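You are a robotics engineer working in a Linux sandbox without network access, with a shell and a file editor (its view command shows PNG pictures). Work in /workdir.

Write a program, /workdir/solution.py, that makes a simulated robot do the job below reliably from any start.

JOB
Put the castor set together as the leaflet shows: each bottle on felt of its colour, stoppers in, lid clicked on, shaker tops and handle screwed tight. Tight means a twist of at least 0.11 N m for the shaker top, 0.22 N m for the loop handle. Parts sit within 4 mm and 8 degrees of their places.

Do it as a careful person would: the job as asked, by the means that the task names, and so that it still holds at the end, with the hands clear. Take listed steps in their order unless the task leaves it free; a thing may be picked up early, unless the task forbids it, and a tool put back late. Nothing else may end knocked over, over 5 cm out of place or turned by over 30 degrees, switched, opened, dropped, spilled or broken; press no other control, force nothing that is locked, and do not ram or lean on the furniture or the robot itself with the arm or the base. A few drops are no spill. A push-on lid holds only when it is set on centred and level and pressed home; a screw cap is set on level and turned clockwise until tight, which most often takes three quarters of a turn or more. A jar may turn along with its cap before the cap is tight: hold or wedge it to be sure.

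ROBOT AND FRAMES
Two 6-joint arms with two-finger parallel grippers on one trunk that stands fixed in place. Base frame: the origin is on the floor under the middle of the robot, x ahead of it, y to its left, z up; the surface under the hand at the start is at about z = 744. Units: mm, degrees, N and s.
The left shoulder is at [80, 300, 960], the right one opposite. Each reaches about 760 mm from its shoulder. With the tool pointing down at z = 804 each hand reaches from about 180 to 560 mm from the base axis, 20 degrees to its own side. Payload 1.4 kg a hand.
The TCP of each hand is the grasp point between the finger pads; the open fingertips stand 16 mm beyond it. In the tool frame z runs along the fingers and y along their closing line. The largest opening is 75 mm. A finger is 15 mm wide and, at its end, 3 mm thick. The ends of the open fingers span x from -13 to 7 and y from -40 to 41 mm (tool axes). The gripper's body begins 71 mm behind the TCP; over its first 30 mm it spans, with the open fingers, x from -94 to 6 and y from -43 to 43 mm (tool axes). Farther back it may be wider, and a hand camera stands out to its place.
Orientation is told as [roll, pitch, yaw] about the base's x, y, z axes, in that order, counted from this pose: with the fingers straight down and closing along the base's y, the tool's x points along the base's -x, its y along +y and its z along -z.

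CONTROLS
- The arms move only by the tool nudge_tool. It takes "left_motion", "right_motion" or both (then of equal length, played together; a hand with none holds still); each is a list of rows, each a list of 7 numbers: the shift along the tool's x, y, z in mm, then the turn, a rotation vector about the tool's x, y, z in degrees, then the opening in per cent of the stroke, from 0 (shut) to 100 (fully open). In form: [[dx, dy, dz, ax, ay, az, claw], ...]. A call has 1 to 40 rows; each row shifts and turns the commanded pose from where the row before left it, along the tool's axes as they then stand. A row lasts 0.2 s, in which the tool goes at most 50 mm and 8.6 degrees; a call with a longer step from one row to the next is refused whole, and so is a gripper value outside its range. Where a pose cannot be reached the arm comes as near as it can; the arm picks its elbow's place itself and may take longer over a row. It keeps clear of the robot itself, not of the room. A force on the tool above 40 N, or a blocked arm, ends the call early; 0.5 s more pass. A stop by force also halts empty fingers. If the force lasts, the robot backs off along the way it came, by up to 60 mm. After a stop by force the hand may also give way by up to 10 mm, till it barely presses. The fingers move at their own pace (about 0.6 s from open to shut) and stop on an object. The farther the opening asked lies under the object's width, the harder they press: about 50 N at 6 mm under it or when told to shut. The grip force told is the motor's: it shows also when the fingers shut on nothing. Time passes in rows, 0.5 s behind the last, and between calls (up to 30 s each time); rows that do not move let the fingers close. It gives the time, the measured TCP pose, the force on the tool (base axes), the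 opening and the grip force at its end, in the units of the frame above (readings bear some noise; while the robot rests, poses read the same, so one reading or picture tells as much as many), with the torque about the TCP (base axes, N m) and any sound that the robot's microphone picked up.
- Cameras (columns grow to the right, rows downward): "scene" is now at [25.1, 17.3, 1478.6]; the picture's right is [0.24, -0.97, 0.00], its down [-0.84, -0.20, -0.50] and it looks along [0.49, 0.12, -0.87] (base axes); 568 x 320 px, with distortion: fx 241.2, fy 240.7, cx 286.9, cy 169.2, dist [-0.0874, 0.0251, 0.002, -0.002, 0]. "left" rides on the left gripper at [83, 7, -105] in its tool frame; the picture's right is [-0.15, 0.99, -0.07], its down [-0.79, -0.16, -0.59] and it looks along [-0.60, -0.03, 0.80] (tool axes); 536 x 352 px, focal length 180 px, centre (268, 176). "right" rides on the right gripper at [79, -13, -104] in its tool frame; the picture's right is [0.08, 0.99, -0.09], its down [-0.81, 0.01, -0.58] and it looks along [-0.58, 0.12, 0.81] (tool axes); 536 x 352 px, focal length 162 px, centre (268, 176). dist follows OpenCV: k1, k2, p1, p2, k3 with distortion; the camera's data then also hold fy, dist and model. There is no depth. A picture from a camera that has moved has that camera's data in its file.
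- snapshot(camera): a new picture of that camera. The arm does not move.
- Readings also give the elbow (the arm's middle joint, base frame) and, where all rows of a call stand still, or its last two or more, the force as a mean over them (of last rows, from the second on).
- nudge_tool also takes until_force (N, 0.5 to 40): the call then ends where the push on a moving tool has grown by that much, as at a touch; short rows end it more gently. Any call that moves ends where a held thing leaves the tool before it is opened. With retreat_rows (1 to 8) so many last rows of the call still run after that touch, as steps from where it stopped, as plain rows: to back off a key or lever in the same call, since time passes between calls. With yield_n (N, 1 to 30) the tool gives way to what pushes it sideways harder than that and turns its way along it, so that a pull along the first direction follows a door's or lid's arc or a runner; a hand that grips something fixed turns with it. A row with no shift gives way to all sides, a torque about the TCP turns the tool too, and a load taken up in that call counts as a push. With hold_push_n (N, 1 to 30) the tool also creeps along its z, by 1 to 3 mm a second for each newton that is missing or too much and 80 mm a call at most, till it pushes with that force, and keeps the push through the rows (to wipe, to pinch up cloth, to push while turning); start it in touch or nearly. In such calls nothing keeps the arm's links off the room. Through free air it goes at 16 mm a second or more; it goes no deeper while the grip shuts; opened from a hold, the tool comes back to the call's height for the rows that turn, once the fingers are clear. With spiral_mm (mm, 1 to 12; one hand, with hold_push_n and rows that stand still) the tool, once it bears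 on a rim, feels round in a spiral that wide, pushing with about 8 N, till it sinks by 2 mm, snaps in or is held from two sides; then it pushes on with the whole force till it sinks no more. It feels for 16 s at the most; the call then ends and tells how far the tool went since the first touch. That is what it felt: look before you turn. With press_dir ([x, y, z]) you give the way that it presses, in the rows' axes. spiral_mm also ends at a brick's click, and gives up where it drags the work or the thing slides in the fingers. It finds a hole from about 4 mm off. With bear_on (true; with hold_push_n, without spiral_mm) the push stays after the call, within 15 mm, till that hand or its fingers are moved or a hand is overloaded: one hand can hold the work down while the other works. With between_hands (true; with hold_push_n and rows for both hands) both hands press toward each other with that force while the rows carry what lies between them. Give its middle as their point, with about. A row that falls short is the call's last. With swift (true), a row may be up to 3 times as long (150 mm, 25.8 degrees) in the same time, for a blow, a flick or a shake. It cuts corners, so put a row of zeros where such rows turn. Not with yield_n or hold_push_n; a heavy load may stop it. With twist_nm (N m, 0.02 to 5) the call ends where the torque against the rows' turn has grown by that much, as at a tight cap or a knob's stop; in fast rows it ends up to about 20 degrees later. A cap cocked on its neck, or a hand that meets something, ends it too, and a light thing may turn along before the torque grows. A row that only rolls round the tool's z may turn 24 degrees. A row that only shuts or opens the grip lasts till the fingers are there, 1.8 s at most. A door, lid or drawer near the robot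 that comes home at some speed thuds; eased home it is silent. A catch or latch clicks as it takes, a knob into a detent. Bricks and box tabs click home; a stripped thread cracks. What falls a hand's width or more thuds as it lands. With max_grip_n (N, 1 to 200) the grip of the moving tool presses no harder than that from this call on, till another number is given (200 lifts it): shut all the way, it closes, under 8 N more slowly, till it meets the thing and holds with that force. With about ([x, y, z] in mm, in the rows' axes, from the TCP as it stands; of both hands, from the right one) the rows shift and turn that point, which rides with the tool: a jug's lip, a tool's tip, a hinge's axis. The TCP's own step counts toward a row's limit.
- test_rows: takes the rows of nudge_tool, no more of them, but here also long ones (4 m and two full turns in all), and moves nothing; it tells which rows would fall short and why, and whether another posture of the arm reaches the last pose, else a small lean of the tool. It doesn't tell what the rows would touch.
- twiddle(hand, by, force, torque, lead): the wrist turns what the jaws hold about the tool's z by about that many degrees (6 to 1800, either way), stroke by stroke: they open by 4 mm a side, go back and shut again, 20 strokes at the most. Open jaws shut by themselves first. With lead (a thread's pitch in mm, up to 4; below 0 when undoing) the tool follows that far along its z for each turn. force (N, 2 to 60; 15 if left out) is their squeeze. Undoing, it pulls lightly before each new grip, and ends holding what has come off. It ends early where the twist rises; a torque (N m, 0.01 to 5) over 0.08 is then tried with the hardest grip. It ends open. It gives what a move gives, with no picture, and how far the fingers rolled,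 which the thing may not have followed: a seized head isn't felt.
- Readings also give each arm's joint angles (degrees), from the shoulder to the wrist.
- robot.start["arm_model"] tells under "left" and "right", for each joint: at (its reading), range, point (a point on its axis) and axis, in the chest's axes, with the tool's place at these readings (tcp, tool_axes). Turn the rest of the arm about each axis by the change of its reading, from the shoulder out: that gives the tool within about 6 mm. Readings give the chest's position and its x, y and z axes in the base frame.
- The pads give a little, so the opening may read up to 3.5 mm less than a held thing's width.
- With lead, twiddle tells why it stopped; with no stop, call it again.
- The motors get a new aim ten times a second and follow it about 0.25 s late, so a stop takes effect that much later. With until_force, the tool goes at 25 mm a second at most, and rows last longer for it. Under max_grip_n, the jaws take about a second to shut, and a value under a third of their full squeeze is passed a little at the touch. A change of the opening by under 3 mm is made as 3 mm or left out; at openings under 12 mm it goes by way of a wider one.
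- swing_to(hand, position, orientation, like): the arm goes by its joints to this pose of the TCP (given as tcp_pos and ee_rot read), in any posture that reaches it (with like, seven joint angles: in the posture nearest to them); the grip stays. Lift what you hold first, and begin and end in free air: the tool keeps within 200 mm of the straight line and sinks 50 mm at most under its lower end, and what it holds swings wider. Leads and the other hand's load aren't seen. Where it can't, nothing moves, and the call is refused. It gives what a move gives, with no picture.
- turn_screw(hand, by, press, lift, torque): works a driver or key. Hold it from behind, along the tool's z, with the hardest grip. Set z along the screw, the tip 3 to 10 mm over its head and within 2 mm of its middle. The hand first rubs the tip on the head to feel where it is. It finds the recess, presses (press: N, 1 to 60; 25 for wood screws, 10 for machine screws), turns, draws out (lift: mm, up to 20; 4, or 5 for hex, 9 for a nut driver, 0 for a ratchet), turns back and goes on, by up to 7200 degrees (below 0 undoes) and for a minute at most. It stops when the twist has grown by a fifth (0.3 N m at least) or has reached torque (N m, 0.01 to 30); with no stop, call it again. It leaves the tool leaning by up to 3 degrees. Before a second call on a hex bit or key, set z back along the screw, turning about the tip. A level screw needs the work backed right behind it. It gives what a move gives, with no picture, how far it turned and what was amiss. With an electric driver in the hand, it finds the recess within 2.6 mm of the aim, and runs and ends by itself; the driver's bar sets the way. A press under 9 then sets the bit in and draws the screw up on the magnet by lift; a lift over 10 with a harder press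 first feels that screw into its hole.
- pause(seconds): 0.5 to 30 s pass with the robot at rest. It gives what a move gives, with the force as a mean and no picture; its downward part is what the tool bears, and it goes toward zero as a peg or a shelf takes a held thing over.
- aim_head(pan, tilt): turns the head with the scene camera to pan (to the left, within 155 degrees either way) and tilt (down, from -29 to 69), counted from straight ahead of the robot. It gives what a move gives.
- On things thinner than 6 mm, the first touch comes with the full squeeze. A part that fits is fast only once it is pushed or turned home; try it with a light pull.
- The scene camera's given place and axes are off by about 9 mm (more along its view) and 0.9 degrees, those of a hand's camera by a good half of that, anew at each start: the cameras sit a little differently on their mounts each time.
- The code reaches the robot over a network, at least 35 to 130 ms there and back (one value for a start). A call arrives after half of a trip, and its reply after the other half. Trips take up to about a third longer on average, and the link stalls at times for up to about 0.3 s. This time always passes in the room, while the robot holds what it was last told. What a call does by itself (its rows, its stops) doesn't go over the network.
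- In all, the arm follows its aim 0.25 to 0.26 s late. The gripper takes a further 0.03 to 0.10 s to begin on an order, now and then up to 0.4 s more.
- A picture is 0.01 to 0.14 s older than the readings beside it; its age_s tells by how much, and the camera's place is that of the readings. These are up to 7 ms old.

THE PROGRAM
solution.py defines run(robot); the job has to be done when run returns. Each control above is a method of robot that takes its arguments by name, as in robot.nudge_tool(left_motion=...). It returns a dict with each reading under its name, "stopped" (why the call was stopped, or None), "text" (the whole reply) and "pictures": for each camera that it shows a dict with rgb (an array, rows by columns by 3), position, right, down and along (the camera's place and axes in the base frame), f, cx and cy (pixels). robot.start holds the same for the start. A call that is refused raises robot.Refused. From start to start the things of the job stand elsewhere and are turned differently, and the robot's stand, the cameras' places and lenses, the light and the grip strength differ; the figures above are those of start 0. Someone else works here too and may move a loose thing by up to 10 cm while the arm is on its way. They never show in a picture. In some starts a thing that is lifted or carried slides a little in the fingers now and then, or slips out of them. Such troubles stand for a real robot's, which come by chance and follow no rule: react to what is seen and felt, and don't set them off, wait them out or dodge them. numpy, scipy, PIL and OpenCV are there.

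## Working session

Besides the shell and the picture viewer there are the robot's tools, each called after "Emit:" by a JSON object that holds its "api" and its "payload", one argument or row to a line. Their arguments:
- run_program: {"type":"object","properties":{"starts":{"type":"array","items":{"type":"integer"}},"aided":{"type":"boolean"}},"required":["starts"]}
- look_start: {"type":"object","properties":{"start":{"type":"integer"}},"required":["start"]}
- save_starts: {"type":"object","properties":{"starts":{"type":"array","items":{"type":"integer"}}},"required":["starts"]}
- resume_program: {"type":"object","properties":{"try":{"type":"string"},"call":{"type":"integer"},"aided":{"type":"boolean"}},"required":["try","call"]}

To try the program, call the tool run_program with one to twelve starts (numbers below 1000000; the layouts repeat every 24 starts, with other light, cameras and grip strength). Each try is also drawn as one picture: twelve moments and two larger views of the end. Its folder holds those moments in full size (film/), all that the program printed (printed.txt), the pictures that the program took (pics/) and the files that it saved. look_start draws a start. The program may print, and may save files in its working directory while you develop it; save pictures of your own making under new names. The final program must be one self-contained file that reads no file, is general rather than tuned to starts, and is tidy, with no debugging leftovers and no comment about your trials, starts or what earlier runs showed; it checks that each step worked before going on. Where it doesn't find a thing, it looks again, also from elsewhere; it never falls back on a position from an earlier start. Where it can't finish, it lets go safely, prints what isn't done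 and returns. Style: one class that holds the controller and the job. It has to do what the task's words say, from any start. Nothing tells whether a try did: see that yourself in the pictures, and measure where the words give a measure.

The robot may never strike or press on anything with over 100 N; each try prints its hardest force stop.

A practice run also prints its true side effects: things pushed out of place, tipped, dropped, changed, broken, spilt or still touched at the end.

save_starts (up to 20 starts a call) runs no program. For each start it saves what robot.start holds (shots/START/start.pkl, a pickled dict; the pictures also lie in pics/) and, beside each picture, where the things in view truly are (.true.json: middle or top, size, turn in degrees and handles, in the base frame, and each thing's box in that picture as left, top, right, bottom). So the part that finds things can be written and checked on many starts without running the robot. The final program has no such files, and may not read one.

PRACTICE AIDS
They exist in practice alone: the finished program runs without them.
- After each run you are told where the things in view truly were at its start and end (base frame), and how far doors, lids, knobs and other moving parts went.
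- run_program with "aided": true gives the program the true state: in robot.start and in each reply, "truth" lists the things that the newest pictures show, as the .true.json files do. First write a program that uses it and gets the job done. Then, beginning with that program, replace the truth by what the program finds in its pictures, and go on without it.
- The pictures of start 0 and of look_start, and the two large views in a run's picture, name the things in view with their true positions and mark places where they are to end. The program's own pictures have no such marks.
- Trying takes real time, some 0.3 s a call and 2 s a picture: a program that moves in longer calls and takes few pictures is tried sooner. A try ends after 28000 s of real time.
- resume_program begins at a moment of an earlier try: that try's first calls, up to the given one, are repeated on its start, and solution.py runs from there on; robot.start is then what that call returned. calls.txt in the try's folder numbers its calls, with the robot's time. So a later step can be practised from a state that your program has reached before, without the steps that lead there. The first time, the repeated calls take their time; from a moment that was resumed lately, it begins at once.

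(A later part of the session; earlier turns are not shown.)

```bash
cd /workdir && cat src/p_plan.py src/q_hand.py
```

```text
    # ------------------------------------------------------------ choosing grips

    def rate_poses(self, arm, poses, opening, rise, obstacles):
        """The cost of each tool pose, with the hand's way to it and a rise from it; infinite where that fails."""
        paths = solve_joints(arm, np.array([poses, poses @ pose_of(HOVER[:3, 3] / 2), poses @ HOVER,
                                            shifted(poses, UP * rise)]), 3)
        paths[:, np.isnan(paths).any((0, -1))] = np.nan
        graze = self.table + 0.5 - poses[..., 2, 3] - (poses[..., 2, :3] @ np.vstack(hand_pieces(opening)[:2]).T).min(-1)
        paths[:, graze > 3] = np.nan
        room = self.clearance(arm, paths, obstacles, opening).min(0)
        spare = np.minimum(paths - arm.cal[:6] - arm.limits[:, 0], arm.limits[:, 1] - paths + arm.cal[:6]).min((0, -1))
        tilt, roll = np.degrees([np.arctan2(-poses[..., 2, 0], -poses[..., 2, 2]), poses[..., 2, 1]])
        cost = (40 / np.clip(room, 1, 16) + 20 / np.minimum(spare, 25) + np.abs(paths[0, ..., 5]) / 120
                + ((tilt - 8) / 35) ** 2 + (roll / 12) ** 2 + 8 * np.maximum(graze, 0))
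        return np.where(room > 1, cost, np.inf)

    def rate_grips(self, thing, pose, rise, symmetry, obstacles):
        """For each arm and each grip, the cost and the tool's pose of holding a part where a pose has it."""
        choices, frames = [], rigid(pose) @ spins(np.arange(symmetry) * 360 / symmetry)
        for (hand, arm), (width, risk, grips) in itertools.product(self.arms.items(), grip_sites(thing.kind, self.scale)):
            poses = frames[:, None] @ grips
            cost = risk + self.rate_poses(arm, poses, width + 14, rise, obstacles[hand])
            choices += [Record(arm=arm, width=width, risk=risk, tool=poses[best, i], cost=cost[best, i])
                        for i, best in enumerate(cost.argmin(0))]
        return choices

    def resting_poses(self, thing):
        """Poses on free parts of the table, handy for the arms, in which a part can be set down."""
        lying = not upright(thing.pose) or thing.kind == "handle"
        size = max(thing.shape.radius, lying * thing.shape.height / 2) * self.scale
        spots = free_spots(self.table_spots(15, size), map(skin_now, self.known(thing)), size + 20)
        gaps = cKDTree(np.vstack([skin_now(x)[:, :2] for x in self.known(thing)])).query(spots[:, :2])[0] - size
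        far = np.array([length(spots[:, :2] - arm.points[0, :2]) for arm in self.arms.values()])
        poses = [] if thing.kind == "handle" else [np.eye(4)]
        poses += list(spins(np.arange(0.0, 360, 45)) @ lying_pose(thing.kind)) * lying
        poses = [np.diag([self.scale] * 3 + [1]) @ shifted(p, -middle_of(thing.kind, p) * [1, 1, 0]) for p in poses]
        chosen = {i for reach in (*far, far.max(0))
                  for i in peaks(spots, 2 * np.minimum(gaps, 70) - np.abs(reach - 380), 2, 70)}
        return [shifted(pose, spots[i]) for i in sorted(chosen) for pose in poses]

    def plan_carry(self, thing, goal, early=False):
        """The first leg of the best way to bring a part to its goal: take, put and the part's pose then.

        Where no grip serves both ends well, the part is set down on the way and taken anew.
        An early leg is made while the stand is empty, and ends where the filled stand will not be in the way.
        """
        way, stops = WAYS[thing.kind], [thing.pose, goal]
        now, obstacles = ({hand: self.obstacles(arm, thing, more=more) for hand, arm in self.arms.items()}
                          for more in ([], self.filling() if early else []))
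        choices = [self.rate_grips(thing, thing.pose, LIFT, way.symmetry, now),
                   self.rate_grips(thing, goal, way.depth + LIFT, ROUND if thing.kind == "handle" else way.symmetry,
                                   obstacles if thing.kind == "handle" else now)]
        if early or min(take.cost + 2 * put.cost for take, put in zip(*choices)) > 2 * min(put.cost for put in choices[1]) + 12:
            stops += self.resting_poses(thing)
            choices += [self.rate_grips(thing, pose, LIFT, way.symmetry, obstacles) for pose in stops[2:]]
        costs = np.array([[choice.cost for choice in row] for row in choices])
        costs[1] = 2 * costs[1] + [6 * choice.risk for choice in choices[1]]
        if thing.kind == "handle":                        # under a hand that leans back, the camera loses its foot
            costs[1] += [14 * (choice.tool[2, 0] > 0.4) for choice in choices[1]]
        costs[0] += self.random.uniform(0, 2 * max(thing.tries - 2, 0), costs.shape[1])   # late tries vary the grip
        legs = np.array([(row + costs).min(1) for row in costs]) + 3
        if early:
            legs[0, 1] = legs[1, 0] = np.inf
        stop = dijkstra(legs, indices=1, return_predecessors=True)[1][0]
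        if stop < 0:
            raise RuntimeError("no grip brings the %s to its place" % thing.name)
        grip = (costs[0] + costs[stop]).argmin()
        return choices[0][grip], choices[stop][grip], stops[stop]

    def filling(self):
        """The surfaces of the five bottles once they are in the stand."""
        return [apply(self.goal_of(self.things[name]), SHAPES["bottle"].skin) for name in STEPS if name.split()[0] in SEATS]

    def will_be_hidden(self, thing):
        """Whether a part will be much harder to take when the stand is filled."""
        now, later = (min(choice.cost for choice in self.rate_grips(
            thing, thing.pose, LIFT, WAYS[thing.kind].symmetry,
            {hand: self.obstacles(arm, *self.known(self.things["holder"]), more=more) for hand, arm in self.arms.items()}))
            for more in ([], self.filling()))
        return later > now + 8

    def plan_stroke(self, thing):
        """The best grip on a part that has been set on, and how far it can be turned clockwise from there."""
        step, tilts, plans = 7.5, np.arange(0.0, 91, 10), []
        turns = np.arange(0, 360, step)
        if thing.kind == "handle":                        # by the loop's faces or across it
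            tips, widths = LOOP * self.scale - 8, {0: LOOP_WIRE, 90: LOOP_WIDTH, 180: LOOP_WIRE, 270: LOOP_WIDTH}
        elif thing.kind == "lid":                         # by the knob, so that the fingertips bear on the dome
            tips, widths = KNOB * self.scale, dict.fromkeys(turns, KNOB_WIDTH)
        else:                                             # a top now has free air under its rim
            tips, widths = -2 if thing.kind == "top" else WAYS[thing.kind].tips * self.scale, dict.fromkeys(turns, WAYS[thing.kind].width)
        frame = pose_of(thing.pose[:3, 3], rotation(UP * heading(thing.pose[:3, 0])))
        poses = (frame @ grips_about(tips, tilts, -turns)).reshape(len(tilts), -1, 4, 4)
        for arm, width in itertools.product(self.arms.values(), set(widths.values())):
            costs = self.rate_poses(arm, poses, width * self.scale + 14, 0, self.obstacles(arm, thing))
            for i, j in zip(*np.nonzero(costs < np.inf)):
                if widths.get(turns[j]) == width:
                    merit = (turns if thing.kind in THREADS else 1) / (np.maximum.accumulate(np.roll(costs[i], -j)) + 6)
                    plans.append(Record(arm=arm, width=width * self.scale, tool=poses[i, j],
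                                        turn=turns[merit.argmax()], merit=merit.max()))
        if not any(plan.merit for plan in plans):
            raise RuntimeError("no grip fastens the %s" % thing.name)
        return max(plans, key=lambda plan: plan.merit)

    def ring_of(self, thing):
        """The middle of the ring that holds a bottle, or the bottle of a cap; None for other parts."""
        for name in (thing.name, STEPS[thing.name]):
            if name.split()[0] in SEATS:
                return apply(self.goal_of(self.things[name]), UP * 33)
        return None

    def goal_of(self, thing):
        """The pose in which a part is set on what it goes on."""
        base = self.things[STEPS[thing.name]]
        base = base.pose if base.done or base.name not in STEPS else self.goal_of(base)
        yaw = heading(self.things["stand"].pose[:3, 0])   # the felts tell which of the frame's like rings is meant
        axes = rotation(UP * (yaw + wrap(heading(base[:3, 0]) - yaw, 72))) * self.scale
        return pose_of(base[:3, 3] + axes @ (SEATS.get(thing.name.split()[0], 0) + UP * WAYS[thing.kind].seat), axes)

    # ------------------------------------------------------------ taking and setting down

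    def grasp(self, arm, thing, tool, width):
        """Brings a hovering hand to a tool pose and closes it on a part of that width."""
        for back, within in ((22, 2.5), (0, 1.5)):
            pose = tool @ pose_of([0, 0, -back])
            self.glide(arm, pose, 6)
            if (length(apply(tool_now(arm), PAD) - apply(pose, PAD)) > 16
                    or length(self.settle(arm, pose, within=within, tries=4)[:3]) > 3 * within):
                raise RuntimeError("the hand does not get to the %s" % thing.name)
        self.bear(arm, still=0)
        self.set_claw(arm, 0)
        if abs(arm.opening + 1 - width) > 4.5:
            self.set_claw(arm, max(width, arm.opening) + 15)
            raise RuntimeError("the fingers missed the %s" % thing.name)

    def seize(self, thing, choice):
        """Grips a part where it is known to be; returns the arm."""
        choice.arm.claw = min(choice.width + 15, FULL_OPENING)
        self.travel(choice.arm, choice.tool @ HOVER)
        self.grasp(choice.arm, thing, choice.tool, choice.width)
        return choice.arm

    def take(self, thing, choice):
        """Lifts a part, after making sure where it is."""
        arm, grip = choice.arm, inverse(rigid(thing.pose)) @ choice.tool
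        arm.claw = min(choice.width + 15, FULL_OPENING)
        if not self.refit(self.inspect(arm, apply(choice.tool, PAD), choice.tool @ HOVER), thing):
            self.lose(thing)
        self.grasp(arm, thing, rigid(thing.pose) @ grip, choice.width)
        grip = inverse(tool_now(arm)) @ thing.pose
        axis = unit(grip[:3, 2])
        if abs(axis[1]) < 0.15:                           # the pads centre and straighten what they close on
            between = grip[:3, 3] + axis * (axis @ (PAD - grip[:3, 3]))
            grip = shifted(turned(grip, turn_between(axis, unit(axis * [1, 0, 1])), between), [0, -between[1], 0])
        arm.held, arm.grip, arm.width = thing, grip, arm.opening
        self.sounds, thing.twists, thing.fast = "", [IDLE_TWIST] * 4, False
        expect_weight(arm, WAYS[thing.kind].weight * self.scale ** 3)
        tool = tool_now(arm)
        self.glide(arm, shifted(tool, UP * LIFT), 6)
        if tool_now(arm)[2, 3] < tool[2, 3] + LIFT / 3:
            self.glide(arm, tool, 6, free=False)
            self.release(arm)
            raise RuntimeError("the %s does not come free" % thing.name)
        self.check_grip(arm, [self.look(arm)])

    def carried(self, arm):
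        """The pose of the held part."""
        arm.held.pose = tool_now(arm) @ arm.grip
        return arm.held.pose

    def check_grip(self, arm, views, doubted=False):
        arm.grip = fit_in_hand(views, arm.held.kind, arm.grip, doubted).pose
        if abs(arm.opening - arm.width) > 6:
            raise RuntimeError("the %s has shifted in the fingers" % arm.held.name)

    def check_swing(self, arm):
        """Returns whether a held part has swung in the fingers.

        The hand's own camera cannot tell that from a slide, so the other hand looks from the side.
        """
        thing, other, tool = arm.held, self.arms[OTHER[arm.hand]], tool_now(arm)
        middle = middle_of(thing.kind, self.carried(arm))
        stops = self.viewpoints(other, middle, joints_now(other), 2, 50 + thing.shape.height / 2,
                                self.floor(arm) - 20, tool[:3, 1])
        views = self.visit(other, stops)
        self.park(other)
        if not views:
            return False
        axes, lean, roll = grip_freedom(thing.kind, arm.grip)
        covers = self.around(middle) + [Record(shape=Record(pieces=hand_pieces(arm.opening)), pose=tool)]
        steady, swung = (fit_shape(views, thing.shape, thing.pose, reach, covers, apply(tool, PAD), tool[:3, :3] @ axes, 0.01)
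                         for reach in ([5, 5, 10], [5, 5, 10, lean, 20, roll]))
        if swung.score < 1.1 * steady.score + 0.02 or length(swung.step[3:6]) < 3:
            return False
        arm.grip = turned(arm.grip, axes @ swung.step[3:6], PAD)
        return True

    def tool_for(self, arm, goal, tool):
        """The tool pose near a planned one that gives the held part the goal's place and axis."""
        pose = tool @ arm.grip
        tool = turned(tool, turn_between(unit(pose[:3, 2]), unit(goal[:3, 2])), pose[:3, 3])
        if arm.held.kind == "frame":
            tool = turned(tool, UP * wrap(heading(goal[:3, 0]) - heading((tool @ arm.grip)[:3, 0]), 72), pose[:3, 3])
        return shifted(tool, goal[:3, 3] - pose[:3, 3])

    def lower(self, arm, tool, force):
        """Goes down towards a tool pose until something bears that force; returns the height that is left."""
        left = tool_now(arm)[2, 3] - tool[2, 3]
        while left > 9 and force < 5:
            self.glide(arm, shifted(tool, UP * (left - 7)), 4, free=False, still=0)
            before, left = left, tool_now(arm)[2, 3] - tool[2, 3]
            if before - left < 2:
                break
        return self.press(arm, tool, force)

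    def probe(self, arm, tool, depth, force):
        """Sets the held part just over a seat of that depth and lowers it; returns the height that is left."""
        q = solve_joints(arm, shifted(tool, UP * depth), -3)
        if np.isnan(q[0]):
            raise RuntimeError("a pose is out of reach")
        q[1] += 3.5 / tool_jacobian(arm, q)[2, 1]
        above = tool_at(arm, q)
        self.glide(arm, shifted(above, UP * 4), 5)
        self.settle(arm, above, arm.grip[:3, 3], 0.6, fresh=True)
        self.carried(arm)
        self.dip(arm, tool_now(arm)[2, 3] - tool[2, 3] - depth + 3)
        left = self.lower(arm, tool, min(force, 9))
        if force > 9 and left < depth - 2.5:
            left = self.press(arm, tool, force, 9)
        beside = left < -7 or length(apply(tool_now(arm), PAD)[:2] - apply(tool, PAD)[:2]) > 7.5
        self.bear(arm)
        return depth if beside else left

    def find_felt(self, arm, tool):
        """Moves a bottle that stands on the rim of its felt around the column; the frame turns along."""
        frame, way = self.things["frame"], WAYS[arm.held.kind]
        askew = wrap(heading(frame.pose[:3, 0]) - heading(self.things["stand"].pose[:3, 0]), 72)
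        for pose in frame.pose @ spins(vec(-3, 3, -6, 6, 0) * np.copysign(1, askew)):
            frame.pose = pose
            if self.probe(arm, self.tool_for(arm, self.goal_of(arm.held), tool), 5, way.press) < way.short:
                return True
        return False

    def insert(self, arm, tool, offsets):
        """Lowers the held part into its seat; where it catches on the rim, it is tried a little to each side."""
        thing, way = arm.held, WAYS[arm.held.kind]
        depth = way.depth * self.scale
        if thing.kind in THREADS:                         # these seats are so shallow that the rim is felt first
            aside = THREADS[thing.kind].rim * tool[:3, 1]
            tool = shifted(tool, UP * (self.probe(arm, shifted(tool, aside), depth, way.press) - depth))
        for offset in offsets:
            left = self.probe(arm, shifted(tool, offset), depth, way.press)
            if left < way.short * self.scale:
                if thing.kind not in THREADS or self.start_thread(arm, thing):
                    return True
            elif thing.kind in BOTTLES and left < 10:
                return self.find_felt(arm, tool) or offsets is WIDE_PROBES
        return False

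    def seat(self, arm, planned):
        """Puts the held part on what it goes on, after a close look at both."""
        thing = arm.held
        base, depth = self.things[STEPS[thing.name]], WAYS[thing.kind].depth * self.scale
        for offsets in (NEAR_PROBES, WIDE_PROBES):
            goal = self.goal_of(thing)
            over = shifted(self.tool_for(arm, goal, planned), UP * (depth + LIFT - 5))
            views = self.inspect(arm, goal[:3, 3] + UP * depth, over)
            self.check_grip(arm, views, self.check_swing(arm) or offsets is WIDE_PROBES)
            self.refit_base(views, base)
            if self.insert(arm, self.tool_for(arm, self.goal_of(thing), planned), offsets):
                self.release(arm)
                thing.pose = pose_of(self.goal_of(thing)[:3, 3], plumb(thing.pose)[:3, :3])
                return
            self.glide(arm, over)
        raise RuntimeError("the %s does not go into its seat" % thing.name)

    def release(self, arm):
        """Opens the hand and draws it back."""
        if arm.held:
            self.carried(arm)
        expect_weight(arm, 0)
        self.bear(arm, still=0)
        self.set_claw(arm, arm.opening + 13)
        arm.held = None
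        self.glide(arm, tool_now(arm) @ HOVER)

    def carry(self, thing, early=False):
        """Brings a part to its place, or to where it can be taken anew on the way there."""
        goal = self.goal_of(thing)
        take, put, stop = self.plan_carry(thing, goal, early)
        arm = take.arm
        self.take(thing, take)
        if stop is goal:
            self.seat(arm, put.tool)
        else:
            self.set_down(arm, self.tool_for(arm, stop, put.tool))
        self.review(arm, thing)

    def put_away(self, arm):
        """Sets what a hand holds on a free part of the table."""
        thing = arm.held
        self.carried(arm)
        rests = np.array([rigid(pose) for pose in self.resting_poses(thing)]).reshape(-1, 1, 4, 4)
        tools = (rests @ spins(np.arange(ROUND) * 360 / ROUND) @ inverse(rigid(arm.grip))).reshape(-1, 4, 4)
        costs = self.rate_poses(arm, tools, arm.opening + 13, LIFT, self.obstacles(arm))
        if not (costs < np.inf).any():
            raise RuntimeError("there is no free place for the %s" % thing.name)
        self.set_down(arm, tools[costs.argmin()])

    def set_down(self, arm, tool):
        self.travel(arm, shifted(tool, UP * (LIFT - 5)))
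        self.lower(arm, tool, 3)
        thing = arm.held
        self.release(arm)
        thing.pose[2, 3] = (tool @ arm.grip)[2, 3]
        if upright(thing.pose):
            thing.pose = plumb(thing.pose)

    def straighten(self, thing):
        """Rights a bottle that leans in its ring; it is taken by its topmost part."""
        obstacles = {hand: self.obstacles(arm, thing, self.things[STEPS[thing.name]]) for hand, arm in self.arms.items()}
        choice = min(self.rate_grips(thing, thing.pose, 0, ROUND, obstacles), key=lambda choice: choice.cost)
        if choice.cost == np.inf:
            raise RuntimeError("no grip rights the %s" % thing.name)
        arm = self.seize(thing, choice)
        change = turned(np.eye(4), turn_between(unit(thing.pose[:3, 2]), UP), self.ring_of(thing))
        self.glide(arm, change @ tool_now(arm), 4, free=False)
        self.release(arm)
        thing.pose = change @ thing.pose
        self.review(arm, thing)

    def review(self, arm, thing):
        """Sees where a part has come to rest."""
        stops = self.viewpoints(arm, middle_of(thing.kind, thing.pose), joints_now(arm), 1, 60 + thing.shape.height / 2)
        views = [self.look(arm)] + self.visit(arm, stops)
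        if not self.refit(views, thing):
            self.lose(thing)
```

```bash
cd /workdir && cat src/r_fasten.py src/s_job.py src/z_run.py; sed -n 1,30p src/c_cam.py; cat dev/c13.py
```

```text
    # ------------------------------------------------------------ fastening

    def arc(self, arm, thing, turn):
        """Tool poses, one per row, that turn a part clockwise about its upright axis."""
        return turned(tool_now(arm), np.multiply.outer(np.arange(0, turn + 1, STROKE_STEP), -UP), thing.pose[:3, 3])

    def start_thread(self, arm, thing):
        """Turns a part that has just been set on as far as the grip allows.  Returns whether it can be let go."""
        self.carried(arm)
        poses = self.arc(arm, thing, 200)
        costs = self.rate_poses(arm, poses, arm.opening + 13, 0, self.obstacles(arm))
        path = solve_joints(arm, poses[:max(np.cumprod(costs < max(15, costs[0] + 2)).sum(), 1)], -3)
        self.follow(arm, path, 1, 6, False)
        if thing.kind != "handle":
            return True
        tool = tool_now(arm)                              # the handle would topple unless a light pull shows it fast
        self.glide(arm, shifted(tool, UP * 12), 4, free=False)
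        thing.fast = tool_now(arm)[2, 3] < tool[2, 3] + 5
        if thing.fast:
            self.glide(arm, tool, 4, free=False)
        else:
            self.follow(arm, path[::-1] + joints_now(arm) - path[-1])
        return thing.fast

    def rethread(self, arm, thing):
        """Lifts a gripped top that has slid down past its thread, and sets it on again."""
        tool = tool_now(arm)
        self.glide(arm, shifted(tool, UP * 9), 3, free=False)
        thing.pose[2, 3] += self.press(arm, tool, WAYS[thing.kind].press)

    def stroke(self, arm, thing, turn):
        """Turns a gripped part clockwise.  Pressing down, harder as it tightens, keeps a shaker from turning along."""
        thread, poses = THREADS[thing.kind], self.arc(arm, thing, turn)
        path = [q for q in solve_joints(arm, poses[1:], -3) if not np.isnan(q[0])]
        self.bear(arm, thread.press)
        while path and not self.is_home(thing):
            snug = net_twists(thing) > 0.1
            rows = thread.rows // 2 if snug[-2:].any() else thread.rows
            if not self.follow(arm, path[:rows], 1, thread.press * min(1 + snug.sum() / 20, 1.4), False):
                break
            path = path[rows:]
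            thing.twists.append(self.reading[arm.hand + "_wrist_torque"][2])
        turn = wrap(heading(poses[0, :3, 1]) - heading(tool_now(arm)[:3, 1]) - turn / 2) + turn / 2
        thing.pose = shifted(turned(thing.pose, -UP * turn, thing.pose[:3, 3]), -UP * thread.pitch * self.scale * turn / 360)

    def screw(self, thing):
        """Turns a part stroke by stroke until it is tight, or until it has had more turns than its thread holds."""
        thread, seat = THREADS[thing.kind], self.goal_of(thing)[:3, 3]
        left = 1.4 * 360 * thread.travel / thread.pitch
        while left > 0 and not self.is_home(thing):
            thing.pose[:3, 3] = np.clip(thing.pose[:3, 3], seat - UP * thread.travel * self.scale, seat)
            plan = self.plan_stroke(thing)
            arm = self.seize(thing, plan)
            self.stroke(arm, thing, plan.turn)
            left -= plan.turn
            if left <= 0 and thing.kind == "top" and not self.is_home(thing):
                self.rethread(arm, thing)
            self.release(arm)
        if not self.is_home(thing):
            thing.tries += 2
            raise RuntimeError("the %s does not get tight" % thing.name)

    def is_home(self, thing):
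        if thing.kind in THREADS:
            return net_twists(thing)[-THREADS[thing.kind].readings:].mean() > THREADS[thing.kind].tight
        if thing.kind == "lid":
            return "heard: snap" in self.sounds
        return thing.pose[2, 3] < self.goal_of(thing)[2, 3] + 2.5

    def push_home(self, thing):
        for force in (28, 34):
            if not self.is_home(thing):
                arm = self.seize(thing, self.plan_stroke(thing))
                self.press(arm, shifted(tool_now(arm), UP * (self.goal_of(thing) - thing.pose)[2, 3]), force)
                self.release(arm)
                self.review(arm, thing)
        if not self.is_home(thing):
            raise RuntimeError("the %s does not go home" % thing.name)

    # ------------------------------------------------------------ the job

    def in_place(self, thing):
        off = (thing.pose - self.goal_of(thing))[:3, 3]
        return (upright(thing.pose) and length(off[:2]) < (12 if thing.fast else 6)
                and -14 < off[2] < (10 if thing.kind == "stopper" else 5))

    def advance(self, thing):
        """Takes a step on from whatever state its part is in."""
        for part in [self.things["stand"], thing] + [part for part in self.lost() if not part.tries]:
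            if part.pose is None:
                part.tries = max(part.tries, 1)
                self.search(part)
        for arm in self.arms.values():
            if arm.held:
                self.put_away(arm)
        for part in self.known() if thing.kind == "frame" and thing.tries < 4 else ():
            if part.kind in ("stopper", "top", "lid", "handle") and self.will_be_hidden(part):
                self.carry(part, early=True)
        if upright(thing.pose) and lean_of(thing.pose) > 7 and self.ring_of(thing) is not None:
            self.straighten(thing)
        if not self.in_place(thing):
            self.carry(thing)
        if self.in_place(thing):
            if thing.kind in THREADS and not self.is_home(thing):
                self.screw(thing)
            elif thing.kind in ("stopper", "lid") and not thing.fast:
                self.push_home(thing)
            thing.fast = thing.done = True

    def get_clear(self, arm):
        """Takes a hand out from between the things after a mishap."""
        tool = tool_now(arm)
        if self.clearance(arm, joints_now(arm)[None], self.obstacles(arm), arm.opening, cargo_of(arm))[0] < 10:
            with contextlib.suppress(*self.mishaps):
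                if arm.held:
                    self.glide(arm, shifted(tool, UP * LIFT), 5)
                else:
                    self.release(arm)

    def assemble(self):
        """Does the steps that are still open in the leaflet's order, each in several tries if need be."""
        while True:
            thing = next((thing for thing in self.undone() if thing.tries < TRIES
                          and (thing.kind == "frame" or self.things[STEPS[thing.name]].done)), None)
            if thing is None:
                return
            thing.tries += 1
            try:
                self.advance(thing)
            except self.mishaps as mishap:
                print("Trying again: %s." % mishap)
                for arm in self.arms.values():
                    self.get_clear(arm)
                if thing.pose is not None and all(arm.held is not thing for arm in self.arms.values()):
                    self.forget(thing)

    def undone(self):
        return [self.things[name] for name in STEPS if not self.things[name].done]

    def check_set(self):
        """Looks the whole set over; a topmost part that is not seen in its place is open again."""
        views = self.views_about(self.things["stand"].pose[:3, 3])
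        self.follow_stand(views)
        for thing in self.known():
            if thing.done and thing.name not in STEPS.values():
                if not (self.refit(views, thing, False) and self.in_place(thing)):
                    self.forget(thing)

    def withdraw(self):
        """Sets down whatever is still held and takes both arms away from the table."""
        for arm, action in itertools.product(self.arms.values(), (self.put_away, self.park)):
            with contextlib.suppress(*self.mishaps):
                if arm.held or action == self.park:
                    action(arm)

    def run(self):
        try:
            self.survey()
            self.take_stock()
            self.assemble()
            if not self.undone():
                self.check_set()
                self.assemble()
        except self.mishaps as failure:
            print("Giving up: %s." % failure)
        self.withdraw()
        names = [thing.name for thing in self.undone()]
        print("Not done: %s." % ", ".join(names) if names else "The castor set is assembled.")


def run(robot):
    CastorJob(robot).run()
# ---------------------------------------------------------------- cameras and calibration

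def told_pose(picture):
    return pose_of(picture["position"], orthonormal(np.c_[picture["right"], picture["down"], picture["along"]]))


def make_view(picture, arm):
    """A picture of a hand's camera together with all that fixes the camera's pose."""
    view = Record(rgb=np.ascontiguousarray(picture["rgb"], np.uint8), f=picture["f"],
                  centre=vec(picture["cx"], picture["cy"]), arm=arm, motors=arm.motors.copy(),
                  basis=joint_error_basis(arm, arm.motors, arm.aim - arm.motors), slack=np.zeros(6), edges={})
    place_view(view)
    view.clear = np.uint8(~paint(view, hulls_of(view, hand_pieces(arm.opening), view.tool), 3))
    return view


def place_view(view):
    """Sets the view's pose; returns its derivatives by the arm's calibration and by its own slack."""
    arm = view.arm
    tool, points, axes = chain(arm, view.motors + view.basis @ arm.cal[JOINT_ERRORS] + view.slack)
    base = arm_base(arm)
    view.tool = base @ tool
    view.pose = view.tool @ camera_mount(arm)
    points = apply(base, points)
    jac = jacobian(points, axes @ base[:3, :3].T, view.pose[:3, 3])
    return np.hstack([jac @ view.basis, block_diag(view.tool[:3, :3], view.tool[:3, :3]), np.eye(6, 3),
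                      jacobian(points[[0, 0, 0]], np.eye(3), view.pose[:3, 3])]), jac


def project(view, points):
from lib import *
for n in(120,2000):
  s=last('036_start1',n);t=s.things['handle'];a=s.arms['right'];t.pose=t.pose if t.pose is not None else t.last_pose;ob=s.obstacles(a,t);R=[]
  for z in(28,34,40):
    ti,az=box([70.,80,90,100,110],np.arange(0,360,5.)).T;A=tool_axes(az,ti)
    G=pose_of(UP*z*s.scale-A@[-1,0,12.5],A);P=rigid(t.pose)@G
    for ex in(8,14):
        op=12.5*s.scale+ex;c=s.rate_poses(a,P,op,LIFT,ob);q=solve_joints(a,P,3)
        gr=s.table+.5-P[:,2,3]-(P[:,2,:3]@np.vstack(hand_pieces(op)[:2]).T).min(-1)
        gr2=s.table+.5-P[:,2,3]-(P[:,2,:3]@np.vstack(hand_pieces(op)[:4]).T).min(-1)
        room=s.clearance(a,q,ob,op)
        for i in sorted(np.nonzero(~np.isnan(q[:,0]))[0],key=lambda i:(c[i],gr2[i]-room[i]))[:2]: print(n,z,ex,ti[i],az[i],'roll %.0f'%np.degrees(np.arcsin(P[i,2,1])),q[i].round(),'graze %.1f %.1f room %.1f cost %.1f'%(gr[i],gr2[i],room[i],c[i]))
```

```bash
cd /workdir && cat dev/lib.py dev/harness.py dev/dev2.py dev/full.py dev/drag.py dev/ed.py
```

```text
from util import *
import time,os
_src=''.join(open(f).read() for f in sorted(glob.glob('/workdir/src/[a-y]_*.py')));open('/tmp/all.py','w').write(_src);exec(compile(_src,'/tmp/all.py','exec'))
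np.set_printoptions(suppress=True,linewidth=200,precision=2)
def plane(v,o,ex,ey,xr,yr,px,grid=10,gam=.8):
    X,Y=np.meshgrid(np.arange(xr[0],xr[1],1/px),np.arange(yr[1],yr[0],-1/px))
    uv=project(v,o+X[...,None]*ex+Y[...,None]*ey).astype(np.float32)
    im=(255*(cv2.remap(v.rgb,uv,None,cv2.INTER_CUBIC)/255)**gam).astype(np.uint8)
    if grid:
      for x in np.arange(-300,300,grid):
        for y in np.arange(-300,300,grid): cv2.circle(im,(int(round((x-xr[0])*px)),int(round((yr[1]-y)*px))),1,(0,255,255) if x%50 and y%50 else (255,0,255),-1)
    return im
def side(v,o,s,xr,yr,px,grid=10):
    d=unit((o-v.pose[:3,3])*[1,1,0]);return plane(v,o,np.cross(d,UP)*s,UP*s,xr,yr,px,grid)
def overlay(v,items,size=300,pad=12,others=()):
    P=[project(v,outline(v,sh,po,[h for t in others for h in hulls_of(v,t.shape.pieces,t.pose)])[0]) for sh,po in items]
    A=np.vstack(P)
    if len(A)==0: return np.zeros((size,size,3),np.uint8)
    c=(A.max(0)+A.min(0))/2;k=size/(np.ptp(A,axis=0).max()+2*pad)
    sg=-1 if v.arm else 1
    im=cv2.warpAffine(v.rgb,np.c_[np.eye(2)*k*sg,size/2-sg*k*c],(size,size),flags=cv2.INTER_CUBIC);im=(255*(im/255)**.8).astype(np.uint8)
    for p,col in zip(P,[(0,255,255),(255,0,255),(255,255,0),(0,255,0)]*5):
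        u=np.clip(np.round((p-c)*k*sg+size/2).astype(int),0,size-2);im[u[:,1],u[:,0]]=col;im[u[:,1],u[:,0]+1]=col
    return im
sys.path.insert(0,'/workdir');from tr import truth
NAMES={'castor stand':'stand','bottle frame':'frame','red vinegar bottle':'red','yellow oil bottle':'yellow','green pepper shaker':'green','white salt shaker':'white','blue mustard jar':'blue','glass stopper':'stopper','shaker top':'top','mustard lid':'lid','loop handle':'handle','stopper holder':'holder'}
KIND=dict(red='bottle',yellow='bottle',green='shaker',white='shaker',blue='jar')
def job(path,name='cal'):
    n,d=pickle.load(open(glob.glob(f'/workdir/runs/{path}/{name}.pkl')[-1],'rb'));s=CastorJob.__new__(CastorJob);s.__dict__=d;s.mishaps=(RuntimeError,);return s
SV=(1,3,10,15,2,5,7,14,20,22,23)
def sv(k):
    s=CastorJob.__new__(CastorJob);s.__dict__=pickle.load(open(f'/workdir/dev/sv/{k}.pkl','rb'));return s
def merged(V,pose,ex,ey,o,xr,yr,px,n=5,grid=10):
    o=apply(pose,o);return np.mean([plane(v,o,pose[:3,:3]@ex,pose[:3,:3]@ey,xr,yr,px,grid) for v in best_views(V,o,n)],0).astype(np.uint8)
def seen(run):
    out=[];f=open(f'/workdir/runs/{run}/views.pkl','rb')
    while True:
        try: v=pickle.load(f)
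        except EOFError: return {v.n:v for v in out}
        v.rgb=cv2.imdecode(v.rgb,1);v.arm=True;v.edges={};v.clear=(~paint(v,hulls_of(v,hand_pieces(v.opening),v.tool),3)).astype(np.uint8);out.append(v)
def show(v,names,size=300,pad=12):
    return overlay(v,[(SHAPES[PARTS[n]],v.tool@v.grip if v.held==n else v.poses[n]) for n in names],size,pad)
def tilt(P): return round(np.degrees(np.arctan2(-P[2,0],-P[2,2])))
def calls(run):
    out={};f=open(f'/workdir/runs/{run}/calls.pkl','rb')
    while True:
        try: c=Record(**pickle.load(f));out[c.n]=c
        except EOFError: return out
def state(s,c):
    for h,a in s.arms.items():
        a.__dict__.update(c.arms[h]);a.motors=read_motors(a,c.r);a.opening=c.r[h+'_grip_width']
def last(run,n=1e9): return job(run,'c%d'%max(k for k in(int(f.split('/c')[-1][:-4]) for f in glob.glob(f'/workdir/runs/{run}/c[0-9]*.pkl')) if k<=n))
def trace(run,n0,n1,hand,*names,more=None):
    C=calls(run);s=last(run,n0);a=s.arms[hand];f=lambda v,d=0:' '.join('%.*f'%(d,x) for x in v)
    for n in range(n0,n1+1):
        c=C[n]
        if c.k=='snapshot': continue
        state(s,c);T=tool_now(a);p=apply(T,PAD)
        X=[min([x for x in c.truth if NAMES.get(x['name'])==m],key=lambda x:length(p-x['centre']),default=None) for m in names]
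        print(n,[x for x in c.st if x not in('drive','follow')][-1][:7],f(p,1),'F',f(c.r[hand+'_wrist_force']),'o%.0f'%a.opening,*['| '+f(x['centre'])+' t%s'%x['tilt'] for x in X if x],more(s,a,c) if more else '')


import pickle,time,os,glob,traceback,sys
np.set_printoptions(suppress=True,linewidth=200,precision=1)
NAMES={'castor stand':'stand','bottle frame':'frame','red vinegar bottle':'red','yellow oil bottle':'yellow','green pepper shaker':'green','white salt shaker':'white','blue mustard jar':'blue','glass stopper':'stopper','shaker top':'top','mustard lid':'lid','loop handle':'handle','stopper holder':'holder'}
CAP=[1800]
class Cap(BaseException): pass
class Tap:
    def __init__(s,robot,n=0): s.r=robot;s.n=s.n0=n;s.start=robot.start;s.Refused=robot.Refused;s.truth=[];s.keep(robot.start)
    def keep(s,r):
        t=r.get('truth')
        if t: s.truth=t['things'] if isinstance(t,dict) else t
    def __getattr__(s,k):
        def f(**kw):
            if s.n-s.n0>CAP[0]: P('CAP',verdict(s.truth) if s.truth else '');raise Cap
            t0=time.time();cpu=time.process_time();s.n+=1;r=getattr(s.r,k)(**kw);s.keep(r);fr=sys._getframe(1);st=[]
            while fr and fr.f_code.co_name not in('run','assemble','advance','main'): st.append(fr.f_code.co_name);fr=fr.f_back
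            pickle.dump(dict(n=s.n,k=k,t0=t0,t1=time.time(),cpu=cpu,kw=kw,r={a:b for a,b in r.items() if a not in('pictures','truth')},truth=s.truth,st=list(dict.fromkeys(st[::-1])),arms={h:dict(aim=a.aim,lags=a.lags,way=a.way,claw=a.claw) for h,a in JOB[0].arms.items()} if JOB else None),open('calls.pkl','ab'))
            extra=[l for l in r['text'].split('\n') if l and not l.startswith(('time_s','left_','right_','chest','head'))]
            if k=='nudge_tool' and (r['stopped'] or any(w in r['text'] for w in('reach','sound','heard','click','thud'))): P('!!',s.n,' | '.join(dict.fromkeys(l for l in extra if not l.startswith(('left joints','right joints','stops so'))))[:130])
            return r
        return f
def save(job,name,tag=''):
    r,job.robot=job.robot,None;mh,job.mishaps=job.mishaps,None;rd=job.reading;job.reading={k:v for k,v in rd.items() if k!='pictures'}
    for v in job.views: v.edges={}
    pickle.dump((r.n,job.__dict__),open(name+'.pkl','wb'));job.robot=r;job.mishaps=mh;P('#',tag,name,'t',round(rd['time_s']))
def restore(cls,robot,run,name):
    n,d=pickle.load(open(f'/workdir/runs/{run}/{name}.pkl','rb'))
    job=cls.__new__(cls);job.__dict__=d;job.robot=Tap(robot,n);job.mishaps=(RuntimeError,ValueError,robot.Refused);JOB[:]=[job]
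    for a in job.arms.values():
        if not hasattr(a,'lags'): a.way=np.ones(6);a.lags=np.r_[FRICTION, np.zeros(7)];a.lag_doubt=np.diag(np.r_[np.full(12, 0.2 ** 2), 0])
    return job
FITS=[];_refine=refine
def refine(views,kind,*a,**k):
    f=_refine(views,kind,*a,**k);FITS[:]=[f];return f
SH=[];_fit=fit_shape
def fit_shape(*a,**k):
    f=_fit(*a,**k);SH[:]=SH[-1:]+[f];return f
_print=print
def P(*a):
    _print(*[np.round(x,1) if isinstance(x,(np.ndarray,float,list)) else x for x in a],file=open('log.txt','a'))
def print(*a): P('PRINT',*a,JOB[0].robot.n if JOB else '');_print(*a)
JOB=[]
def tilt(P): return round(np.degrees(np.arctan2(-P[2,0],-P[2,2])))
class Dev(CastorJob):
    def look(s,arm):
        v=super().look(arm);JOB[:]=[s]
        if s.known():
            for x in s.robot.truth:
                c=[t for t in s.known() if t.name.split()[0]==NAMES.get(x['name'])];d=min([length(middle_of(t.kind,t.pose)[:2]-x['centre'][:2]) for t in c]+[999])
                if 22<d<999 and not any(t is a.held for t in c for a in s.arms.values()) and x['centre'] not in s.__dict__.setdefault('told',[]): s.told.append(x['centre']);P('TRUTH off',x['name'],round(d),x['centre'],x['tilt'],'call',s.robot.n)
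            if not s.views: pickle.dump(Record(n=s.robot.n,rgb=cv2.imencode('.png',v.rgb)[1],pose=v.pose,tool=v.tool,f=v.f,centre=v.centre,opening=arm.opening,hand=arm.hand,held=arm.held and arm.held.name,grip=arm.grip,poses={k:t.pose for k,t in s.things.items()},truth=s.robot.truth),open('views.pkl','ab'))
        return v
    def tr(s,t,pose=None):
        pose=t.pose if pose is None else pose;c=[x for x in s.robot.truth if NAMES.get(x['name'])==t.name.split()[0]]
        if not c or pose is None: return ''
        m=middle_of(t.kind,pose);x=min(c,key=lambda x:length(m-x['centre']));return f"e-t {np.round(m-x['centre'],1)} t{x['tilt']} y{x['yaw']:.0f}"
    def F(s,a): return np.array(s.reading[a.hand+'_wrist_force'])
    def take_stock(s):
        save(s,'sv');super().take_stock();P('stock',s.scale*100,s.table,repr([t.name for t in s.things.values() if t.pose is None]))
    def advance(s,t):
        save(s,'c%d'%s.robot.n,t.name.upper());super().advance(t)
        if t.done: P('  =>',(t.pose-s.goal_of(t))[:3,3],s.tr(t))
    def refit(s,views,t,*a,**k):
        r=super().refit(views,t,*a,**k);f=FITS[-1];P('  fit' if r else 'LOST',s.robot.n,t.name,len(views),f.step[:6 if t.kind in('frame','stand','handle') else 3],int(100*f.score),s.tr(t,f.pose));return r
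    def check_grip(s,a,v,*k):
        g=a.grip;super().check_grip(a,v,*k);P('  held' if g is a.grip else 'MOVED %s %s'%((a.grip-g)[:3,3].round(1),turn_of(rigid(a.grip)[:3,:3]@rigid(g)[:3,:3].T).round()),s.robot.n,a.opening,s.tr(a.held,s.carried(a)))
    def check_swing(s,a):
        SH.clear();r=super().check_swing(a);P('SWUNG' if r else '  side',s.robot.n,*[x for f in SH for x in(f.step[:6],int(100*f.score))],s.tr(a.held,s.carried(a)));return r
    def plan_carry(s,t,g,*a):
        r=super().plan_carry(t,g,*a);P(' plan' if r[2] is g else 'STAGE %s %s'%(t.name,r[2][:2,3]),r[0].arm.hand,tilt(r[0].tool),tilt(r[1].tool),r[0].width,'cost',r[0].cost,r[1].cost);return r
    def settle(s,*a,**k): s.err=super().settle(*a,**k);return s.err
    def drive(s,a,*k,**kw):
        r=super().drive(a,*k,**kw)
        if getattr(s,'T',None) is not None: s.trace.append('%.0f,%.0f,%.1f:%.0f'%(*(apply(tool_now(a),PAD)-apply(s.T,PAD)),s.F(a)[2]))
        return r
    def press(s,a,T,F,*k):
        s.T=T;s.trace=[];r=super().press(a,T,F,*k);s.T=None;P('  press',s.robot.n,s.err[:3],*s.trace,a.opening);return r
    def straighten(s,t): P('STRAIGHTEN',t.name,lean_of(t.pose),s.tr(t));super().straighten(t)
    def rethread(s,a,t): P('RETHREAD',s.tr(t));super().rethread(a,t);P('RETHREAD',s.tr(t))
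    def find_route(s,a,g,m,c):
        r=super().find_route(a,g,m,c)
        if m: P(' route',s.robot.n,c,r is not None)
        return r
    def search(s,t): super().search(t);P('FOUND',t.name,s.tr(t),s.robot.n)
    def start_thread(s,a,t):
        h=heading(tool_now(a)[:3,1]);r=super().start_thread(a,t);P('  thread' if r else 'LOOSE',round(wrap(h-heading(tool_now(a)[:3,1])-100)+100),s.tr(t,s.carried(a)));return r
    def stroke(s,a,t,turn):
        ti=tilt(tool_now(a));n=len(t.twists);super().stroke(a,t,turn);w=np.array(t.twists[n-1:]);x=s.tru(t);b=s.tru(s.things[STEPS[t.name] if t.kind=='top' else 'stand'])
        P('  stroke',s.robot.n,a.hand[0],ti,round(turn),'o%.0f'%a.opening,*(100*w[1:]).astype(int),'rel',round(wrap(x['yaw']-b['yaw'])),s.tr(t));return w
    def tru(s,t):
        c=[x for x in s.robot.truth if NAMES.get(x['name'])==t.name.split()[0]];return min(c,key=lambda x:length(middle_of(t.kind,t.pose)-x['centre'])) if c else dict(yaw=0,centre=[0,0,0],tilt=0)
    def withdraw(s):
        super().withdraw();import resource;P('END',s.robot.n,'t',s.reading['time_s'],'MB',resource.getrusage(0).ru_maxrss//1024,'cpu',time.process_time())
        if s.robot.truth: P('VERDICT',verdict(s.robot.truth))
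def verdict(T):
    g=lambda n:[x for x in T if NAMES.get(x['name'])==n];st=g('stand')[0];c=np.array(st['centre']);k=(g('frame')[0]['centre'][2]-c[2])/18;k=st.get('size',[180*k])[0]/180;o=[]
    for n,p,h in(('yellow','stopper',59),('red','stopper',59),('white','top',46.8),('green','top',46.8),('blue','lid',47.3)):
        b=np.array(g(n)[0]['centre']);x=min(g(p),key=lambda x:length(b-x['centre']));d=x['centre']-b
        o.append('%s %.0f %.0f/%.0f'%(n[0],length((b-c-rotation(UP*(st['yaw']+54))@SEATS[n]*k)[:2]),length(d[:2]),d[2]-h*k))
    d=g('handle')[0]['centre']-c;return '; '.join(o)+' handle %.0f/%.0f tilt %d'%(length(d[:2]),d[2]-102*k,max(x.get('tilt',0) for x in T if x['name'] in NAMES))
def run(robot):
    try: main(robot)
    except Cap: pass
def main(robot): Dev(Tap(robot)).run()
def main(robot):
    s=restore(Dev,robot,'036_start1','c115');t=s.things['handle'];arm=s.arms['right']
    loop=apply(t.pose,UP*LOOP);az=heading(loop-arm.points[0]);out=bearing(az)
    tip=loop-out*(LOOP_WIDTH/2-LOOP_WIRE-3)*s.scale;tip[2]=s.table+5
    tool=pose_of(tip,tool_axes(az,44.))@pose_of([8,0,-16]);arm.claw=0
    def T(m): a=tool_now(arm);P(m,apply(a,[-8,0,16])-tip,tilt(a),s.F(arm),s.tru(t)['centre'],s.tru(t)['yaw'],s.tru(t)['size'])
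    P(solve_joints(arm,tool,-12),t.pose)
    arm.limits[2,0]=14
    s.travel(arm,shifted(tool,UP*25));T('over');s.settle(arm,shifted(tool,UP*14));T('set')
    s.press(arm,tool,4);T('press')
    for d in range(15,100,15): s.glide(arm,shifted(tool,-out*d),5,force=4,free=False);T(d)
    s.glide(arm,shifted(tool_now(arm),UP*30));T('up')
def sub(p,*pairs):
    p='/workdir/src/'+p if '/' not in p else p
    s=open(p).read()
    for a,b in zip(pairs[::2],pairs[1::2]):
        assert a in s,a
        s=s.replace(a,b)
    open(p,'w').write(s)
def cut(f,a,b):
    s=open('/workdir/src/'+f).read();i=s.index(a);return s[i:s.index(b,i)] if b else s[i:]
def rep(f,a,b,new=''):
    p='/workdir/src/'+f;s=open(p).read();i=s.index(a);j=s.index(b,i+1) if b else len(s);open(p,'w').write(s[:i]+new+s[j:])
```

```bash
cd /workdir/dev && export OPENBLAS_NUM_THREADS=1 && python3 c13.py 2>&1 | head -14; cat a34.py smoke.py
```

```text
120 28 8 90.0 310.0 roll 40 [ 5. 76. 45. 19. 86. 88.] graze -17.2 -1.5 room 7.2 cost 16.8
120 28 8 100.0 305.0 roll 35 [ 8. 81. 32. 33. 98. 90.] graze -15.6 -1.6 room 7.4 cost 16.9
120 28 14 100.0 305.0 roll 35 [ 8. 81. 32. 33. 98. 90.] graze -17.3 0.1 room 5.7 cost 18.6
120 28 14 90.0 310.0 roll 40 [ 5. 76. 45. 19. 86. 88.] graze -19.1 0.5 room 5.3 cost 18.8
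120 34 8 90.0 310.0 roll 40 [ 5. 77. 45. 20. 85. 87.] graze -17.0 -1.3 room 7.0 cost 16.9
120 34 8 100.0 310.0 roll 40 [ 8. 74. 49. 18. 97. 90.] graze -16.4 -0.7 room 6.5 cost 17.1
120 34 14 100.0 305.0 roll 35 [ 8. 81. 31. 33. 97. 90.] graze -17.1 0.3 room 5.5 cost 18.9
120 34 14 90.0 310.0 roll 40 [ 5. 77. 45. 20. 85. 87.] graze -18.9 0.7 room 5.1 cost 19.1
120 40 8 90.0 310.0 roll 40 [ 4. 77. 44. 20. 85. 87.] graze -16.8 -1.1 room 6.8 cost 17.1
120 40 8 100.0 310.0 roll 40 [ 7. 74. 49. 18. 97. 89.] graze -16.2 -0.5 room 6.3 cost 17.3
120 40 14 100.0 305.0 roll 35 [ 7. 81. 31. 33. 97. 89.] graze -16.9 0.5 room 5.3 cost 19.3
120 40 14 90.0 310.0 roll 40 [ 4. 77. 44. 20. 85. 87.] graze -18.7 0.8 room 4.9 cost 19.5
2000 28 8 90.0 310.0 roll 40 [ 5. 77. 44. 21. 85. 87.] graze -17.6 -2.1 room 7.8 cost 16.1
2000 28 8 90.0 315.0 roll 45 [ 5. 73. 56.  8. 85. 88.] graze -18.5 -1.4 room 5.2 cost 20.5
from scene import *
for k in map(int,sys.argv[2:]):
    s=scene(k);t0=time.time();out=[];st=s.things['stand'];d=min((a.points[0]-st.pose[:3,3])*[1,1,0] for a in [min(s.arms.values(),key=lambda a:length((a.points[0]-st.pose[:3,3])[:2]))])
    st.pose=shifted(st.pose,unit(d)*np.clip(length(d)-470,0,float(sys.argv[1])))
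    for n in list(STEPS)[6:]:
        t=s.things[n]
        if t.pose is not None and s.will_be_hidden(t):
            try: a,b,t.pose=s.plan_carry(t,s.goal_of(t),True);out.append('EARLY %s %d %d'%(n,a.cost,b.cost))
            except RuntimeError: out.append('EARLY FAIL '+n)
    for n in STEPS:
        t=s.things[n];g=s.goal_of(t);o=n[0]+':'
        try:
            for i in range(4):
                if t.pose is None: o+='?';break
                a,b,p=s.plan_carry(t,g);o+='%s%d%s'%(a.arm.hand[0],tilt(a.tool),'!%d'%a.cost if a.cost>12 else '')+('/%d'%tilt(b.tool) if n=='handle' else '')+('o' if a.width>45 else '');t.pose=p
                if p is g: o+='(%d)'%b.cost if b.cost>8 else '';break
                o+='>'
        except RuntimeError: o+='FAIL'
        t.pose=g;t.done=True
        if t.kind in('top','handle'):
          try:
            for i in range(1+(n=='handle')):
                p=s.plan_stroke(t);o+='[%s%d %d]'%(p.arm.hand[0],tilt(p.tool),p.turn);t.pose=t.pose@spins(-p.turn)
          except RuntimeError: o+='[FAIL]'
        out.append(o)
    print(k,round(length(d)),*[o for o in out if o[0]=='h' or any(c in o for c in'!F>(E') or o[0]=='t' and o[o.index('[')+2]>'3'],round(time.time()-t0))
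from scene import *
import lib
os.makedirs('/tmp/sm',exist_ok=True);os.chdir('/tmp/sm');open('log.txt','w')
exec(open('/workdir/dev/harness.py').read()+open('/workdir/dev/dev2.py').read()+open(f'/workdir/dev/full.py').read(),lib.__dict__)
k=int(sys.argv[1]);D=lib.Dev;R=np.random.default_rng(k);pl=float(sys.argv[2])
def survey(s):
    r=s.robot;s.__dict__.update(scene(k).__dict__);s.robot=r;s.mishaps=(RuntimeError,)
    for a in s.arms.values(): s.tour(a,2,s.table_spots(30),[])
D.survey=survey;D.take_stock=lambda s:0
lib.fit_shape=lambda v,sh,pose,*a,**k:Record(pose=pose,step=np.zeros(7),score=.5,count=100)
lib.support=lambda *a:.5 if R.uniform()>pl else .01
def hook(n,f): o=getattr(D,n);setattr(D,n,lambda *a,**k:f(o,*a,**k))
def grasp(o,s,arm,t,T,w,*a): s.robot.r.width[arm.hand]=w;return o(s,arm,t,T,w,*a)
c=itertools.count()
def probe(o,s,arm,T,d,F): o(s,arm,T,d,F);s.sounds+='heard: snap'*(R.uniform()>.5);return d*(next(c)%2==0) if arm.held.kind in THREADS else 0
def press(o,s,a,T,F,*k): r=o(s,a,T,F,*k);s.sounds+='heard: snap'*(F>25);return r
hook('grasp',grasp);hook('probe',probe);hook('press',press);hook('start_thread',lambda o,*a:o(*a) or True);hook('stroke',lambda o,s,a,t,u:(o(s,a,t,u),t.twists.extend([.6]*4*int(R.uniform()>.5))))
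t0=time.time();F=Fake(k);lib.main(F);print('real',time.time()-t0,'sim',F.t,'calls',F.n)
```

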